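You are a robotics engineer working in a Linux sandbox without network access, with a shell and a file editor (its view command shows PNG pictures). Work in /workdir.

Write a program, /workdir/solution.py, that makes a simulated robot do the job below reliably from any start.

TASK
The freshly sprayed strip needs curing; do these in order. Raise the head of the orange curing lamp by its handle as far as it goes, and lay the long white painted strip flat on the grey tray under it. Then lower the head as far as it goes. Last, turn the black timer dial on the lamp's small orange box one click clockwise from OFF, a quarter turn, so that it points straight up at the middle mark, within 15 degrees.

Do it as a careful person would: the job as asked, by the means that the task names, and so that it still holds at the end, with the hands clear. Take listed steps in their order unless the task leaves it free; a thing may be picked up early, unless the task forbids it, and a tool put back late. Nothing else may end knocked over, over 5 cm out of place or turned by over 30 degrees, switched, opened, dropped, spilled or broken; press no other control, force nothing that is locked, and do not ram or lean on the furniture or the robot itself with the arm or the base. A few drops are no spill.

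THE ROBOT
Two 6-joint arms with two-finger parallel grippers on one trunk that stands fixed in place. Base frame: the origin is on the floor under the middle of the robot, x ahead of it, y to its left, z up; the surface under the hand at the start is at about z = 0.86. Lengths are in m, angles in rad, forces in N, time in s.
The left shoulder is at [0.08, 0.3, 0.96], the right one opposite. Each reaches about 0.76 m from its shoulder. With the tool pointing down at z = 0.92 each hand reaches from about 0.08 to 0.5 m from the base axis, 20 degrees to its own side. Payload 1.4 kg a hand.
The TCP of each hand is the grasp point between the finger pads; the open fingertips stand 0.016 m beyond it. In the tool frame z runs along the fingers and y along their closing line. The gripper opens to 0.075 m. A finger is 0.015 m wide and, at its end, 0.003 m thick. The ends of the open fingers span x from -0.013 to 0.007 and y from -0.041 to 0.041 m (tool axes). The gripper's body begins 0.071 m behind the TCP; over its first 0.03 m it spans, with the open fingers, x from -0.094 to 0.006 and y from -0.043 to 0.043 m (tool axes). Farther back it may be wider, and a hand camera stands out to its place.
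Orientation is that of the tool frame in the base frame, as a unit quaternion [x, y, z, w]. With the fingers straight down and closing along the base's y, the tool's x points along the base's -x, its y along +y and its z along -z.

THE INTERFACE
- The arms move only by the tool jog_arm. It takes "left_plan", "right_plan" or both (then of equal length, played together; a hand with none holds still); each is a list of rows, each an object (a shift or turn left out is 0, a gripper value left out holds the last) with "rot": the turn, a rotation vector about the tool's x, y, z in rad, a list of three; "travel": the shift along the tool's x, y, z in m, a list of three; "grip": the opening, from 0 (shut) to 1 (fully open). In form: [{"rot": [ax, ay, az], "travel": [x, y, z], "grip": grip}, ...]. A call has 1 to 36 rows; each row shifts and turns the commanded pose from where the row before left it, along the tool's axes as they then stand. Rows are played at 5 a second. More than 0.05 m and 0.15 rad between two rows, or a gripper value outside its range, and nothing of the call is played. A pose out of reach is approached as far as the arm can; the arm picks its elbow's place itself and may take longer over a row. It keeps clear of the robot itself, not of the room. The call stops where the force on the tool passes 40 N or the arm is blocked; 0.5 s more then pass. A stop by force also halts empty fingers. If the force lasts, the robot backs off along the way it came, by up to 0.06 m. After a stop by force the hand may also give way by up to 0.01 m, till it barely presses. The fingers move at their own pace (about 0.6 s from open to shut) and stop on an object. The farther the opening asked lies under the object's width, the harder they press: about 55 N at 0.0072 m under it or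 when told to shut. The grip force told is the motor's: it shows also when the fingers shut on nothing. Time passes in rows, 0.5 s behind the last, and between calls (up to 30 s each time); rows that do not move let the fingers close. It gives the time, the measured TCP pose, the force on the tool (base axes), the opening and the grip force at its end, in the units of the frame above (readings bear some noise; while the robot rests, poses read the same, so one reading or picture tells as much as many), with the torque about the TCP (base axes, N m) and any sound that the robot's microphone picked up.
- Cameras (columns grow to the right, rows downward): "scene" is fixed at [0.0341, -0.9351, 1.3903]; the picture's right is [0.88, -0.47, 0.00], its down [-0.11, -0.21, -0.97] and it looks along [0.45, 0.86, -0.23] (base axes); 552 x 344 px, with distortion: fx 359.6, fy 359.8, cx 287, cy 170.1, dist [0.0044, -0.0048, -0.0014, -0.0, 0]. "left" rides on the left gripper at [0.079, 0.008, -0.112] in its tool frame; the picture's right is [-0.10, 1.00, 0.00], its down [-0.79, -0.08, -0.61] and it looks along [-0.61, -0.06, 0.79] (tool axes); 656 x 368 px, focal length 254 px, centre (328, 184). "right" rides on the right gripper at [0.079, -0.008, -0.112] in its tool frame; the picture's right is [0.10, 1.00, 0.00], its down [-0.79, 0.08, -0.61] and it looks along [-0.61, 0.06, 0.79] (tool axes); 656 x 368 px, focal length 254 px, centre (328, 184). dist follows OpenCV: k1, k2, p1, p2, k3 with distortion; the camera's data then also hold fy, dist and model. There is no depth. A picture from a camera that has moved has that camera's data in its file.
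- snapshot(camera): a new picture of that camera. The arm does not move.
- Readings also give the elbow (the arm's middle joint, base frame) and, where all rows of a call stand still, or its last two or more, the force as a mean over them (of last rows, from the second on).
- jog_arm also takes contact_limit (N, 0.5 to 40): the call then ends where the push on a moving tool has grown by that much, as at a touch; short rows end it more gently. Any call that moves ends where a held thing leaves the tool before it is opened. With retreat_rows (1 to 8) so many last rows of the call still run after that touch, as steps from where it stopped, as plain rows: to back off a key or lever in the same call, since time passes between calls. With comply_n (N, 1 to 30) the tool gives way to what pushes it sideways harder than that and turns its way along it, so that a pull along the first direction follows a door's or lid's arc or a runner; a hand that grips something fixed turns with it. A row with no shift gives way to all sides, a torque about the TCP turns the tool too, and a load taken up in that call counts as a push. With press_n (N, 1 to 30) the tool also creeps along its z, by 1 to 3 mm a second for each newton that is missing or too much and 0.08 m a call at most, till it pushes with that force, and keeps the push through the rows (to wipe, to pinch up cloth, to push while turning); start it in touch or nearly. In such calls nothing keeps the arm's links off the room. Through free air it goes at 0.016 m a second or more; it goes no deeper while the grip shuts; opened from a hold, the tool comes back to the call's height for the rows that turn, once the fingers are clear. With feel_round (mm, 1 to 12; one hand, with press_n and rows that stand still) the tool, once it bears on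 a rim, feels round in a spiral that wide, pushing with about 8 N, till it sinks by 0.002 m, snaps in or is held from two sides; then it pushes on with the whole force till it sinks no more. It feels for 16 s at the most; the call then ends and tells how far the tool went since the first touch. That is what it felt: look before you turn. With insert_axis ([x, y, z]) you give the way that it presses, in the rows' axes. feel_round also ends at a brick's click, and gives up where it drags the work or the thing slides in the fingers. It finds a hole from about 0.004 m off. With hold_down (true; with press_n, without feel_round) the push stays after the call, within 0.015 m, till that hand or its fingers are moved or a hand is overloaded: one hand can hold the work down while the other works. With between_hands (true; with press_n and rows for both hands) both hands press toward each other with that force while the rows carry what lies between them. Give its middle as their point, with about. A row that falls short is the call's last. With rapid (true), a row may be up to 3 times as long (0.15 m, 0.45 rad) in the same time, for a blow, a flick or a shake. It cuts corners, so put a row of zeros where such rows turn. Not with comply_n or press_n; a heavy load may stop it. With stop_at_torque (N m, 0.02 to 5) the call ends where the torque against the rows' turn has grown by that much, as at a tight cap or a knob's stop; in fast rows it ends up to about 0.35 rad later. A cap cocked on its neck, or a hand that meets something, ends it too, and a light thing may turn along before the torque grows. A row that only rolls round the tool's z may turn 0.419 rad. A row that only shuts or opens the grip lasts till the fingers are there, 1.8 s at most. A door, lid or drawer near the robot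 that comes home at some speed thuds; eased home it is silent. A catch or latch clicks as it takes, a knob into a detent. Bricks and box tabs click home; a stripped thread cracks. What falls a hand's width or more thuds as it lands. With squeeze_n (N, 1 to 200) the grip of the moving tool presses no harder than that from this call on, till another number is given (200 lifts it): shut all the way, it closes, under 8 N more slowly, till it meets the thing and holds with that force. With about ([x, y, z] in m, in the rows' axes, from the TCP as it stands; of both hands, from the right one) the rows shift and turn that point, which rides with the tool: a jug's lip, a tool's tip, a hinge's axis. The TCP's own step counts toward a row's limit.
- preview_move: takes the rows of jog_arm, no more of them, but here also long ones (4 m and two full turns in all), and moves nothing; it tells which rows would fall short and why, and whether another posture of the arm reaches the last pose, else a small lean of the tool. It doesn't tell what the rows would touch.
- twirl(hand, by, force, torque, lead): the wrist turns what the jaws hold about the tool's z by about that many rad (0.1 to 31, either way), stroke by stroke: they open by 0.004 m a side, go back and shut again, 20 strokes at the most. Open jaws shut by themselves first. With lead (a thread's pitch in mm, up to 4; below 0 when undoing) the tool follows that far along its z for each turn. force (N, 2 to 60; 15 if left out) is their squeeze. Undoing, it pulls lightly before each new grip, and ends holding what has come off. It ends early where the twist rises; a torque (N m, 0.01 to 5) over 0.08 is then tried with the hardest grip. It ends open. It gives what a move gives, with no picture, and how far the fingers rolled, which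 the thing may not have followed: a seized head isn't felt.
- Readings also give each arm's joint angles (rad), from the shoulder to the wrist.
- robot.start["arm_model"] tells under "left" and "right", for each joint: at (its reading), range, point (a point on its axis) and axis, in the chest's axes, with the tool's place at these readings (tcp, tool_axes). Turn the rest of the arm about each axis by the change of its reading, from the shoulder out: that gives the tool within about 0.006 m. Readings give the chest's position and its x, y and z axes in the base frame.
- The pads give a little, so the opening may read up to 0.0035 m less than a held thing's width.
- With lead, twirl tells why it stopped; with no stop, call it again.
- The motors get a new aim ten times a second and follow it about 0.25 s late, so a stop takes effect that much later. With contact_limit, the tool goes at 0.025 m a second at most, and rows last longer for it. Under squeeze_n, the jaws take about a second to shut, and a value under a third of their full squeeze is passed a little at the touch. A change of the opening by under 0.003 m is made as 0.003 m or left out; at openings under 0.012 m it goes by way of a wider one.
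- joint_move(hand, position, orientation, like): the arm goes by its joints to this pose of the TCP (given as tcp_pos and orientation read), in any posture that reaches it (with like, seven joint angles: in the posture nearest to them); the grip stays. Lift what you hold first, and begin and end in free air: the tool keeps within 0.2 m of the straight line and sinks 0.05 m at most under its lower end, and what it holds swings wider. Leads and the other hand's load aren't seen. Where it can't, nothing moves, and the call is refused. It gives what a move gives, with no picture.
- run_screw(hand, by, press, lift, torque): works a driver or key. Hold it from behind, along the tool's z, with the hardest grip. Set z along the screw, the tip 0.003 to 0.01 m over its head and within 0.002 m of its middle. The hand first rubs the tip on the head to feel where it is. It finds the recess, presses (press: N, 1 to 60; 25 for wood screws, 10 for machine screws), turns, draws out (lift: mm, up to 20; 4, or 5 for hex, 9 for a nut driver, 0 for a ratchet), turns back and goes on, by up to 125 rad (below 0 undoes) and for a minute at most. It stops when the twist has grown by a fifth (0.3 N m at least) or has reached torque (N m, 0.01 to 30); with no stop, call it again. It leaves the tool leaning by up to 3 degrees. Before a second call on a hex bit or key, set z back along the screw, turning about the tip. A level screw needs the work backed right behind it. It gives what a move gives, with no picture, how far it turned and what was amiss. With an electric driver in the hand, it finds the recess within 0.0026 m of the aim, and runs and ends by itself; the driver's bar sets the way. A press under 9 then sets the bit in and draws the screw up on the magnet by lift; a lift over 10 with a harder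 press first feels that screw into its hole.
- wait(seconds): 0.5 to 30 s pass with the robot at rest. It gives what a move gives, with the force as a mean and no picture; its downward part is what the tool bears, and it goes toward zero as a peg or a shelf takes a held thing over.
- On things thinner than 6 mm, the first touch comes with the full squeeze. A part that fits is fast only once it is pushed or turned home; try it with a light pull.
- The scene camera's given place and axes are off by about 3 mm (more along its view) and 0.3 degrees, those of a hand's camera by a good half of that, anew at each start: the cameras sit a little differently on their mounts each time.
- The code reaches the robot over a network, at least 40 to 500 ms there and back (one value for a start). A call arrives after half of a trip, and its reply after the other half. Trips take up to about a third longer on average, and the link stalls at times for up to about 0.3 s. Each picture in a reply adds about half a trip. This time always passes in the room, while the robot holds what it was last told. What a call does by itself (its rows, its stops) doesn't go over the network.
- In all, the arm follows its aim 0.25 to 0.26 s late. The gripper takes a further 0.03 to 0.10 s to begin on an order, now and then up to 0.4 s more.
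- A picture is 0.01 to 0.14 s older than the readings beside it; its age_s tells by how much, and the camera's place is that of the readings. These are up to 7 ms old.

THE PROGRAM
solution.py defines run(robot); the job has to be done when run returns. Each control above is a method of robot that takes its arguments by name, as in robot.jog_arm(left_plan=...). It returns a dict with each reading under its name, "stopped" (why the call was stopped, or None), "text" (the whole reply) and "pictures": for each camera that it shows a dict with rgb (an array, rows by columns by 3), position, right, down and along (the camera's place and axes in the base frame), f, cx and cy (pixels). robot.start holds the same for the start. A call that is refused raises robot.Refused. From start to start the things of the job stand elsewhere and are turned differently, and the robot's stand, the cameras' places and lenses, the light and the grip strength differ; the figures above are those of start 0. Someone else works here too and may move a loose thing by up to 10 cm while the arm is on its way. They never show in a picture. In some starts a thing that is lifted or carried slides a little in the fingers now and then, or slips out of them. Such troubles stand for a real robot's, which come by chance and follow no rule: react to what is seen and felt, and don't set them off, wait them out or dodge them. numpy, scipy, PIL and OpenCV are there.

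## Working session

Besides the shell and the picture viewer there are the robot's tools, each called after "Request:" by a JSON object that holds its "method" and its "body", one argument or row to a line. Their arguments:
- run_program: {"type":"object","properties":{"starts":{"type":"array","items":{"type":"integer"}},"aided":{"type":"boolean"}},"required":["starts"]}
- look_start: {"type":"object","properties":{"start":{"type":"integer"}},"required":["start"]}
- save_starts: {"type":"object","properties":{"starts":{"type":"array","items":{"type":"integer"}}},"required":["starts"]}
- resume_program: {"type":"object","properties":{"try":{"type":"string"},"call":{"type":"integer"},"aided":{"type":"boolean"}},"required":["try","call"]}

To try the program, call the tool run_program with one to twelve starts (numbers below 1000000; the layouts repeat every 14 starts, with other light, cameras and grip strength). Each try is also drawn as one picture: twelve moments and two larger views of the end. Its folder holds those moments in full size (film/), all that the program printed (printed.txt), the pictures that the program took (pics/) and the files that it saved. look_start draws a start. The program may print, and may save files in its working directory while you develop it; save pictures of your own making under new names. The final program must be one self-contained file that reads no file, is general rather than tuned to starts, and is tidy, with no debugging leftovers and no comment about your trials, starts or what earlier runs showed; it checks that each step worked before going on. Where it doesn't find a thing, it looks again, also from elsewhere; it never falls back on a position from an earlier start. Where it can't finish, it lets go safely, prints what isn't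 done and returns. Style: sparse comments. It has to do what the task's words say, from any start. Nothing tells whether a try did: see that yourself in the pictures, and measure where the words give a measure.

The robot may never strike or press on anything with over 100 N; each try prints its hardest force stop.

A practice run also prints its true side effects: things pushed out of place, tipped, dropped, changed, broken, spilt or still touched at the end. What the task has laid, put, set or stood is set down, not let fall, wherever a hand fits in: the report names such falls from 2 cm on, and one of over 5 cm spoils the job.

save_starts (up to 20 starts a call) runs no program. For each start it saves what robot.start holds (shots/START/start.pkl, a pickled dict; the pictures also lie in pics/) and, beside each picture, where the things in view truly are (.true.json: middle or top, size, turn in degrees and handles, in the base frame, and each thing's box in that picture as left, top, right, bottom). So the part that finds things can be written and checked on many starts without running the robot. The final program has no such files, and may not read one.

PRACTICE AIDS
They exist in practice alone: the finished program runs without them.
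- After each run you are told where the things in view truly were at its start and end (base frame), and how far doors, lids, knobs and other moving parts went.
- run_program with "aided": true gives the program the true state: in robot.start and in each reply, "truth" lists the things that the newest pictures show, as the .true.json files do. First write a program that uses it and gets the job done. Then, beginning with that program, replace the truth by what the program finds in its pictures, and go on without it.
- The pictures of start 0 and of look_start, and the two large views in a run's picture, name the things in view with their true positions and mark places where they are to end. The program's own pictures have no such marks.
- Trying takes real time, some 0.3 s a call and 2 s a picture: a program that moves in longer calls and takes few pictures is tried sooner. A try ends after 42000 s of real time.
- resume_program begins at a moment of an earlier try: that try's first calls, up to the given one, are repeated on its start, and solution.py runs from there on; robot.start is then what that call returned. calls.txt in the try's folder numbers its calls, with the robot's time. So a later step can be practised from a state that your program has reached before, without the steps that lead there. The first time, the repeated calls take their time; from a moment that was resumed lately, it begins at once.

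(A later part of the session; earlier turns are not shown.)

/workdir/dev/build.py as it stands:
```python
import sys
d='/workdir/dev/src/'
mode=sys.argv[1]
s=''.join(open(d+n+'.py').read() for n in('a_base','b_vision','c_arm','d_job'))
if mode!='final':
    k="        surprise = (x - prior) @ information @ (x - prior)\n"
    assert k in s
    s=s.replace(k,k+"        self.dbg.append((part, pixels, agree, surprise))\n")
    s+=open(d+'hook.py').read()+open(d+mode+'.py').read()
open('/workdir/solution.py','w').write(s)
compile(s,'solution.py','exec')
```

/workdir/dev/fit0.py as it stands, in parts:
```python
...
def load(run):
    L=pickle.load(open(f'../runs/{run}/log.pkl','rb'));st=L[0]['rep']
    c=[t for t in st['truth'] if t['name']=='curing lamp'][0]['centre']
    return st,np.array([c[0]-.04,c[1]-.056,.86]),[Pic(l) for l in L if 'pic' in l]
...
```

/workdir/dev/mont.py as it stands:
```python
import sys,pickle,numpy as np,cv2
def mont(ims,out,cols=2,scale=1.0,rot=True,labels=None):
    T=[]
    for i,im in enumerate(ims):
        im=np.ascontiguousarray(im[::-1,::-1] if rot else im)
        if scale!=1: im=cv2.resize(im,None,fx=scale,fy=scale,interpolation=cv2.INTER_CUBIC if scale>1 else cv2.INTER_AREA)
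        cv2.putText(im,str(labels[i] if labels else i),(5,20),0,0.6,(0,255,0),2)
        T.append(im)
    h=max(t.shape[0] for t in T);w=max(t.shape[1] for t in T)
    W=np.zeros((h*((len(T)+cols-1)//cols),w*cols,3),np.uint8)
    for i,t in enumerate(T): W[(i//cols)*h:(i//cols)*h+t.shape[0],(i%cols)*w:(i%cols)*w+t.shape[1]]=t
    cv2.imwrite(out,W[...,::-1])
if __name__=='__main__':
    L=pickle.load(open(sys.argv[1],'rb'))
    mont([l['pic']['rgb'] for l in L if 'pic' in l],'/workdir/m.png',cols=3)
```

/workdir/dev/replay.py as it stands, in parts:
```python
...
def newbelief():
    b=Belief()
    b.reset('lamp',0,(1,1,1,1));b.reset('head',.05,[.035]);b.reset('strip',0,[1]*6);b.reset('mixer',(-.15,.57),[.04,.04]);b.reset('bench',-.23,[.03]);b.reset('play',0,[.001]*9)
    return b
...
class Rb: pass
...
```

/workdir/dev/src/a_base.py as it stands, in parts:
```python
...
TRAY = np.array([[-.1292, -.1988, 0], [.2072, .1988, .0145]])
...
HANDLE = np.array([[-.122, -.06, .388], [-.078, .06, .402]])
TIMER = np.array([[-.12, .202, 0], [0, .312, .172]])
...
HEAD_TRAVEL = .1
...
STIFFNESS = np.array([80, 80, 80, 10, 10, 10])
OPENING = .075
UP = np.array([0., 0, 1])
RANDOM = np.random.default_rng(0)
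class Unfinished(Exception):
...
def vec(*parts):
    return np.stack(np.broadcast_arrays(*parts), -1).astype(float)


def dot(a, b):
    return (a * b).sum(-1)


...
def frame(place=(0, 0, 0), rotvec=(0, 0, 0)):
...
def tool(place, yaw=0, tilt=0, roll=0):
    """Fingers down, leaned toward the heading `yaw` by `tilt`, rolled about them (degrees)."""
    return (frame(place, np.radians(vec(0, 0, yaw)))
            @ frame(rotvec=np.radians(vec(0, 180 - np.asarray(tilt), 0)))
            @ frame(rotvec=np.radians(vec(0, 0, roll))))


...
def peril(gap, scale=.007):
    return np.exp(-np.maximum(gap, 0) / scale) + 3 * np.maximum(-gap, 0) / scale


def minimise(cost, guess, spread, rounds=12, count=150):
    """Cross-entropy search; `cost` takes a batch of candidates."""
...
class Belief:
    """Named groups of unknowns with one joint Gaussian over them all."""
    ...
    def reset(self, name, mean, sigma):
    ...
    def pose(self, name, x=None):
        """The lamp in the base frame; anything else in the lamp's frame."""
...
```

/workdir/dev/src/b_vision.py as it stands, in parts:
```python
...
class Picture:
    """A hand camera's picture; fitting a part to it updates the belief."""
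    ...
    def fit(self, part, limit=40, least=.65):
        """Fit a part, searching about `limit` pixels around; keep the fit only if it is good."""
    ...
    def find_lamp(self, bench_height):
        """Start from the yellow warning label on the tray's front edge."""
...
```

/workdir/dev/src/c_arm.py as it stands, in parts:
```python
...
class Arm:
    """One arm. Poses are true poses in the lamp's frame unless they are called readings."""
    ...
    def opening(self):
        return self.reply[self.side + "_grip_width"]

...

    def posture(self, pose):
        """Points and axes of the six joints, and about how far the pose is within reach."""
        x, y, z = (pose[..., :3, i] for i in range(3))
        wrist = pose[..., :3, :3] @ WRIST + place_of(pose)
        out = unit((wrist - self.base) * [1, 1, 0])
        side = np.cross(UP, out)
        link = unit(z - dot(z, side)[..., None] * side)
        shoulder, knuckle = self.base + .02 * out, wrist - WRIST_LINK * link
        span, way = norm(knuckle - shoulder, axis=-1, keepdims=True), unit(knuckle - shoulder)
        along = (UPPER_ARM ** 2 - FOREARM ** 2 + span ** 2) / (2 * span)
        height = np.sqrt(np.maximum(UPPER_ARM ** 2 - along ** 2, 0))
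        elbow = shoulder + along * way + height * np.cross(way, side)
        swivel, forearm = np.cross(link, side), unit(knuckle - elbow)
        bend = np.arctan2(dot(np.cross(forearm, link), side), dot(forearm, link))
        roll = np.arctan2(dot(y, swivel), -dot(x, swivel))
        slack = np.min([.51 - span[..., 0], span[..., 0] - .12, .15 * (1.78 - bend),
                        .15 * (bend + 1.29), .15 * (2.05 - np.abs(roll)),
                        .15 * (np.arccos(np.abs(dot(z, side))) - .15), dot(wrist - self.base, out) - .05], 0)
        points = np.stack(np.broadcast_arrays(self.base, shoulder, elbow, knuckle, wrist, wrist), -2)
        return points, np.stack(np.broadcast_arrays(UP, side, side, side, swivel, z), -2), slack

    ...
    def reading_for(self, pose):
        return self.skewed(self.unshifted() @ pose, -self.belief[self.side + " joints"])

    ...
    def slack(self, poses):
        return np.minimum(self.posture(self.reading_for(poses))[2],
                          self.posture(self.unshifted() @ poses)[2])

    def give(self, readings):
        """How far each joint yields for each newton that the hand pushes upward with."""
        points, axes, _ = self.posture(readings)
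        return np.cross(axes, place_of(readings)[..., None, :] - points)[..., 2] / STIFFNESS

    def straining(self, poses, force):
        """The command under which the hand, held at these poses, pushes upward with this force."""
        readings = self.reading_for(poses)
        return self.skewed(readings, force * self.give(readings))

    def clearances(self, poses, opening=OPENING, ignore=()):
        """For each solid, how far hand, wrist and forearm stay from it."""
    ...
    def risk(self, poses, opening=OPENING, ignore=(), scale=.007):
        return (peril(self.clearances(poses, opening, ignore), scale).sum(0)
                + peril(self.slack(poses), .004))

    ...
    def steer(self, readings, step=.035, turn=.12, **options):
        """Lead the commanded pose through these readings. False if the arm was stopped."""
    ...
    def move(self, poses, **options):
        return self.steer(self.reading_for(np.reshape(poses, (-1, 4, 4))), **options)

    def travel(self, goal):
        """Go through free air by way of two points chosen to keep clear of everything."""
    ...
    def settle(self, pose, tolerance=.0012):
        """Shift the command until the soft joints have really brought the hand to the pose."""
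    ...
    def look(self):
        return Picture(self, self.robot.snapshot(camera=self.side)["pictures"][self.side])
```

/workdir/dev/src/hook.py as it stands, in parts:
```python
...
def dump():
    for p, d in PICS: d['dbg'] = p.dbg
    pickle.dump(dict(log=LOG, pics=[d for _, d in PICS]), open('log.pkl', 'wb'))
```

```bash
cd /workdir/dev; cat > lever2.py <<'E'
from replay import *
rb=Rb();rb.start=pickle.load(open('../shots/9/start.pkl','rb'));b=newbelief();b.reset('mixer',(-.177,.59),[.001]*2);b.reset('bench',-.24,[.001])
R=Arm(rb,'right',b);b.reset('right joints',0,[.01]*6)
for X,Y in[(.59,-.17),(.59,-.22),(.64,-.17),(.64,-.22),(.69,-.17),(.69,-.22)]:
    b.reset('lamp',(X,Y,.86,0),[.001]*4);b.reset('head',.055,[.001])
    for sp in(0.001,12):
        def hold(v,dx=0,dz=0): return tool(vec(-.115+dx,v[...,0],.34+dz),0,v[...,2],-90)@frame(rotvec=np.radians(vec(0,v[...,1],0)))
        def cost(v):
            T=hold(v);top=hold(v,0,.055)
            g=np.maximum(np.abs(R.give(R.reading_for(T))).max(-1),np.abs(R.give(R.reading_for(top))).max(-1))
            return (300*g+R.risk(T,.03,('handle',),.004)+peril(R.slack(top),.004)+peril(R.slack(hold(v,-.04))+.005,.004)
                +peril(R.posture(R.straining(top,35))[2]+.005,.004)+peril(.04-np.abs(v[...,0]),.003))
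        v=minimise(cost,[0,30,90],[.02,15,sp],20,300);T=hold(v);g=R.give(R.reading_for(T));P,A,s=R.posture(R.reading_for(T))
        print(X,Y,v*[1000,1,1],'cap %.0f'%(.26/np.abs(g).max()),g*1000,'swing %.0f'%np.degrees(np.arcsin(abs(dot(A[5],A[1])))),'slack %.0f %.0f %.0f'%(s*1000,R.slack(hold(v,0,.055))*1000,R.posture(R.straining(hold(v,0,.055),35))[2]*1000),R.clearances(T,.03)[5:7]*1000)
E
python3 lever2.py
```

```text
0.59 -0.17 [-19.51  37.07  90.  ] cap 36 [ 0.   -4.66 -4.04 -7.22  0.   -4.44] swing 76 slack 15 15 15 [20.41  4.  ]
0.59 -0.17 [-19.57  37.88  96.15] cap 40 [ 0.   -4.67 -3.89 -6.5   5.9  -4.41] swing 76 slack 15 15 8 [18.92  2.57]
0.59 -0.22 [-20.63  43.47  90.  ] cap 36 [ 0.   -4.52 -4.03 -7.15  0.   -4.44] swing 76 slack 14 14 14 [20.85  4.  ]
0.59 -0.22 [-18.96  43.99  97.11] cap 41 [ 0.   -4.53 -3.87 -6.38  6.27 -4.41] swing 76 slack 15 15 7 [19.13  2.39]
0.64 -0.17 [-18.88  41.51  90.  ] cap 37 [ 0.   -5.32 -4.04 -7.09  0.   -4.44] swing 76 slack 14 14 14 [20.7  4. ]
0.64 -0.17 [-21.39  42.52  96.65] cap 41 [ 0.   -5.32 -3.91 -6.35  6.11 -4.41] swing 76 slack 14 14 7 [19.12  2.48]
0.64 -0.22 [-15.27  46.74  90.  ] cap 37 [ 0.   -5.21 -4.03 -7.05  0.   -4.44] swing 76 slack 14 14 14 [21.13  4.  ]
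0.64 -0.22 [-6.41 46.35 97.34] cap 41 [ 0.   -5.23 -3.9  -6.31  6.31 -4.4 ] swing 76 slack 14 14 8 [18.45  2.36]
0.69 -0.17 [-27.42  44.26  90.01] cap 35 [ 0.   -5.95 -4.08 -7.51  0.   -4.44] swing 75 slack 18 12 4 [20.91  4.  ]
0.69 -0.17 [-20.13  45.86  97.12] cap 42 [ 0.   -5.97 -3.93 -6.26  6.26 -4.41] swing 76 slack 13 13 8 [19.29  2.4 ]
0.69 -0.22 [-17.7   49.49  90.  ] cap 36 [ 0.   -5.86 -4.04 -7.18  0.   -4.44] swing 76 slack 15 15 6 [15.55  4.  ]
0.69 -0.22 [16.25 47.09 97.38] cap 41 [ 0.   -5.93 -3.94 -6.29  6.29 -4.4 ] swing 76 slack 14 14 8 [16.93  2.35]
```

View /workdir/m.png

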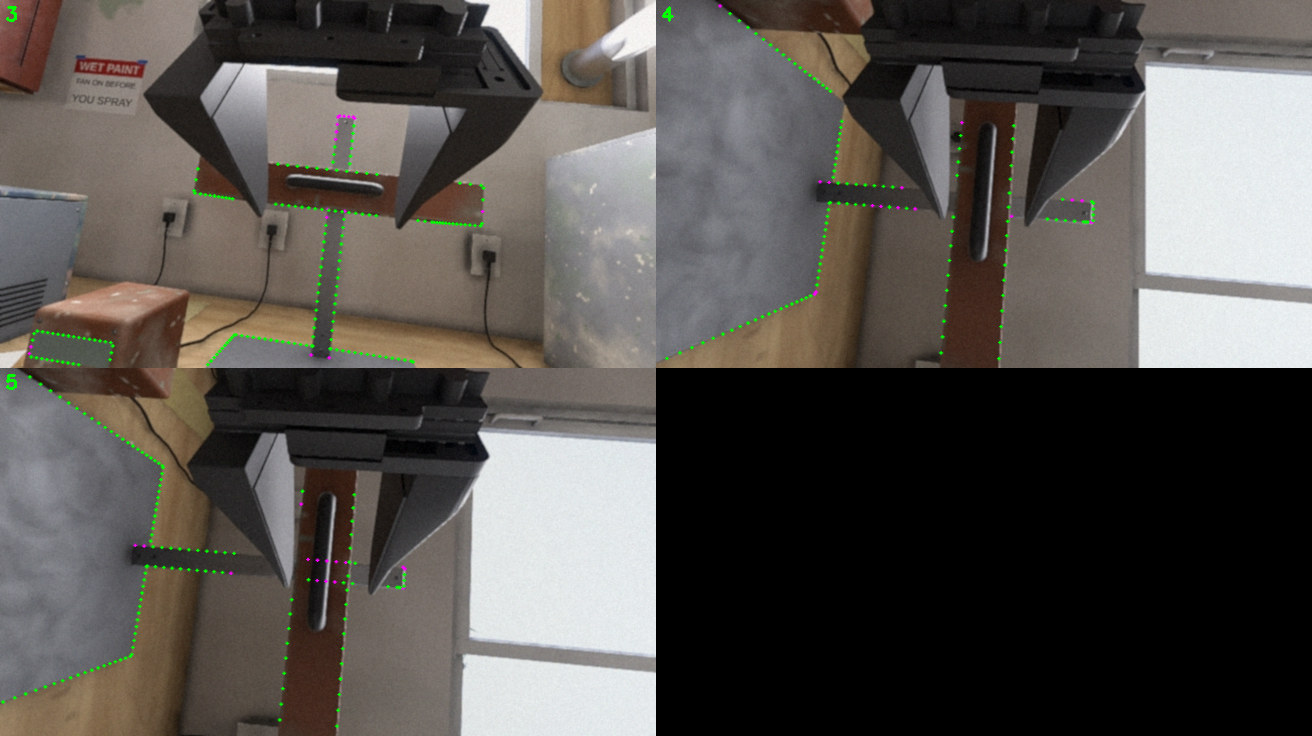

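```bash
cd /workdir/dev/src; cat > d_job.py <<'E'
class Job:
    def __init__(self, robot):
        self.robot, self.belief = robot, Belief()
        self.belief.reset("lamp", 0, [1] * 4)
        self.belief.reset("head", HEAD_TRAVEL / 2, [.035])
        self.belief.reset("strip", 0, [1] * 6)
        self.belief.reset("bench", TRAY[0, 0] - .1, [.03])
        self.belief.reset("mixer", (TRAY[0, 0] - .03, TIMER[1, 1] + .26), [.04] * 2)
        self.belief.reset("play", 0, [.001] * 9)
        self.left, self.right = Arm(robot, "left", self.belief), Arm(robot, "right", self.belief)

    def survey(self):
        for arm in (self.left, self.right):
            Picture(arm, self.robot.start["pictures"][arm.side]).fit("fingers")
            arm.steer([frame((0, 0, .03)) @ arm.aim, frame((-.08, 0, .04)) @ arm.aim, arm.lookout()])
        height = self.right.base[2] - .1
        for yaw, tilt in ((0, 30), (20, 35), (-20, 35), (45, 35), (0, 50), (-40, 30)):
            self.right.steer([self.right.lookout(yaw, tilt)])
            picture = self.right.look()
            if picture.find_lamp(height):
                picture.fit("bench")
                return
        raise Unfinished("the lamp was not found")

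    def handle_height(self):
        return HANDLE[:, 2].mean() - self.belief["head"][0]

    def see_head(self):
        picture = self.right.look()
        return picture.fit("lamp") and picture.fit("head")

    def find_head(self):
        for y, z, tilt in ((0, .32, 60), (-.06, .28, 65), (.06, .26, 55), (0, .34, 70)):
            self.right.travel(tool((-.26, y, z), 0, tilt))
            if self.see_head():
                return
        raise Unfinished("the lamp head was not found")

    def handle_grip(self, end):
        """The wrist is soft, so the hand is swung sideways to give the load a short lever."""
        arm = self.right
        heights = np.array([[self.handle_height()], [end]])

        def grips(v, back=0):
            return tool(vec(HANDLE[0, 0] + .007 - back, v[..., 0], heights), v[..., 1], 90, -90)

        def cost(v):
            poses = grips(v)
            strained = arm.straining(poses, 35 if end > heights[0, 0] else -20)
            return (300 * np.abs(arm.give(arm.reading_for(poses))).max((0, 2))
                    + arm.risk(poses[0], .03, ("handle",), .004) + peril(arm.slack(poses[1]), .004)
                    + peril(arm.slack(grips(v, .04)[0]) + .005, .004)
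                    + peril(arm.posture(strained)[2].min(0) + .005, .004)
                    + peril(.035 - np.abs(v[:, 0]), .003))

        return grips(minimise(cost, (0, -35), (.015, 12))[None])[0, 0]

    def slide_handle(self, grip, end):
        """Lean on the handle, harder while it stays put, until it stands against its stop."""
        arm, way = self.right, np.sign(end - grip[2, 3])
        push, height, stalls = 6, grip[2, 3], 0
        for _ in range(40):
            lead = np.clip((end - height) * way / 3, .003, .008)
            held = frame((height + way * lead - grip[2, 3]) * UP) @ grip
            if not arm.steer([arm.straining(held, way * push)], step=.012):
                break
            before, height = height, arm.pose()[2, 3] - way * push * FLEX
            if (height - before) * way < .002:
                stalls += (end - height) * way < .006
                push += 4 if push < 22 and way > 0 else 2
            if stalls > 1 or push > 44:
                break
        arm.move(frame((arm.pose()[2, 3] - way * push * FLEX * (not arm.reply["stopped"]) - grip[2, 3]) * UP) @ grip)

    def move_head(self, slide):
        arm, end = self.right, HANDLE[:, 2].mean() - slide
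        arm.grip(.045)
        self.find_head()
        for _ in range(4):
            grip = self.handle_grip(end)
            arm.travel(frame((-.05, 0, 0)) @ grip)
            self.see_head()
            grip[2, 3] = self.handle_height()
            arm.settle(frame((-.035, 0, 0)) @ grip, .003)
            arm.move(grip, step=.015)
            arm.settle(grip, .002)
            arm.grip(0)
            if .008 < arm.opening() < .022:
                self.slide_handle(grip, end)
            arm.grip(.045)
            self.belief.reset("head", HANDLE[:, 2].mean() - arm.pose()[2, 3], [.012])
            arm.steer([frame(self.belief.pose("lamp")[:3, 0] * -.055) @ arm.aim])
            if not self.see_head():
                self.find_head()
            if abs(self.belief["head"][0] - slide) < .004:
                return
        raise Unfinished("the lamp head does not go to its stop")
E
python3 - <<'E'
s=open('c_arm.py').read()
s=s.replace('''    def posture(''','''    def lookout(self, yaw=0, tilt=30):
        """A reading close to the shoulder and short of the bench, from which the work is seen."""
        return tool(self.base + [.23, -.05 * self.sign, .12], yaw, tilt)

    def posture(''')
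open('c_arm.py','w').write(s)
s=open('a_base.py').read()
s=s.replace("OPENING = .075\n","FLEX = .0003  # m/N by which the links bend, unseen by the readings\nOPENING = .075\n")
open('a_base.py','w').write(s)
E
cat > x1.py <<'E'
def run(robot):
    j=Job(robot)
    try:
        j.survey();j.move_head(0);print('UP')
        j.move_head(.1);print('DOWN')
    except Unfinished as e: print('UNFINISHED',e)
    finally: dump()
E
python3 ../build.py x1
cat > ../force.py <<'E'
import pickle,sys,glob,numpy as np
for run in sorted(glob.glob('/workdir/runs/'+sys.argv[1])):
    L=[l['rep'] for l in pickle.load(open(run+'/log.pkl','rb'))['log'] if l['side']=='right']
    h=np.array([([t['now'] for t in r.get('truth',[]) if 'head' in t['name']]+[np.nan])[0] for r in L]);F=np.array([r['right_contact_force'][2] for r in L])
    d=np.diff(h);up=-F[1:][(d<-.003)];dn=F[1:][d>.003]
    print(run[14:],'up',np.round(np.median(up),1) if len(up) else None,'down',np.round(np.median(dn),1) if len(dn) else None,'maxF',-F.min(),F.max(),'range',np.nanmin(h),np.nanmax(h),'grip',max(r['right_gripper_force'] for r in L),[r['stopped'][30:60] for r in L if r['stopped']],open(run+'/printed.txt').read().split('\n')[-2][:60])
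E
```

```text
(no output)
```

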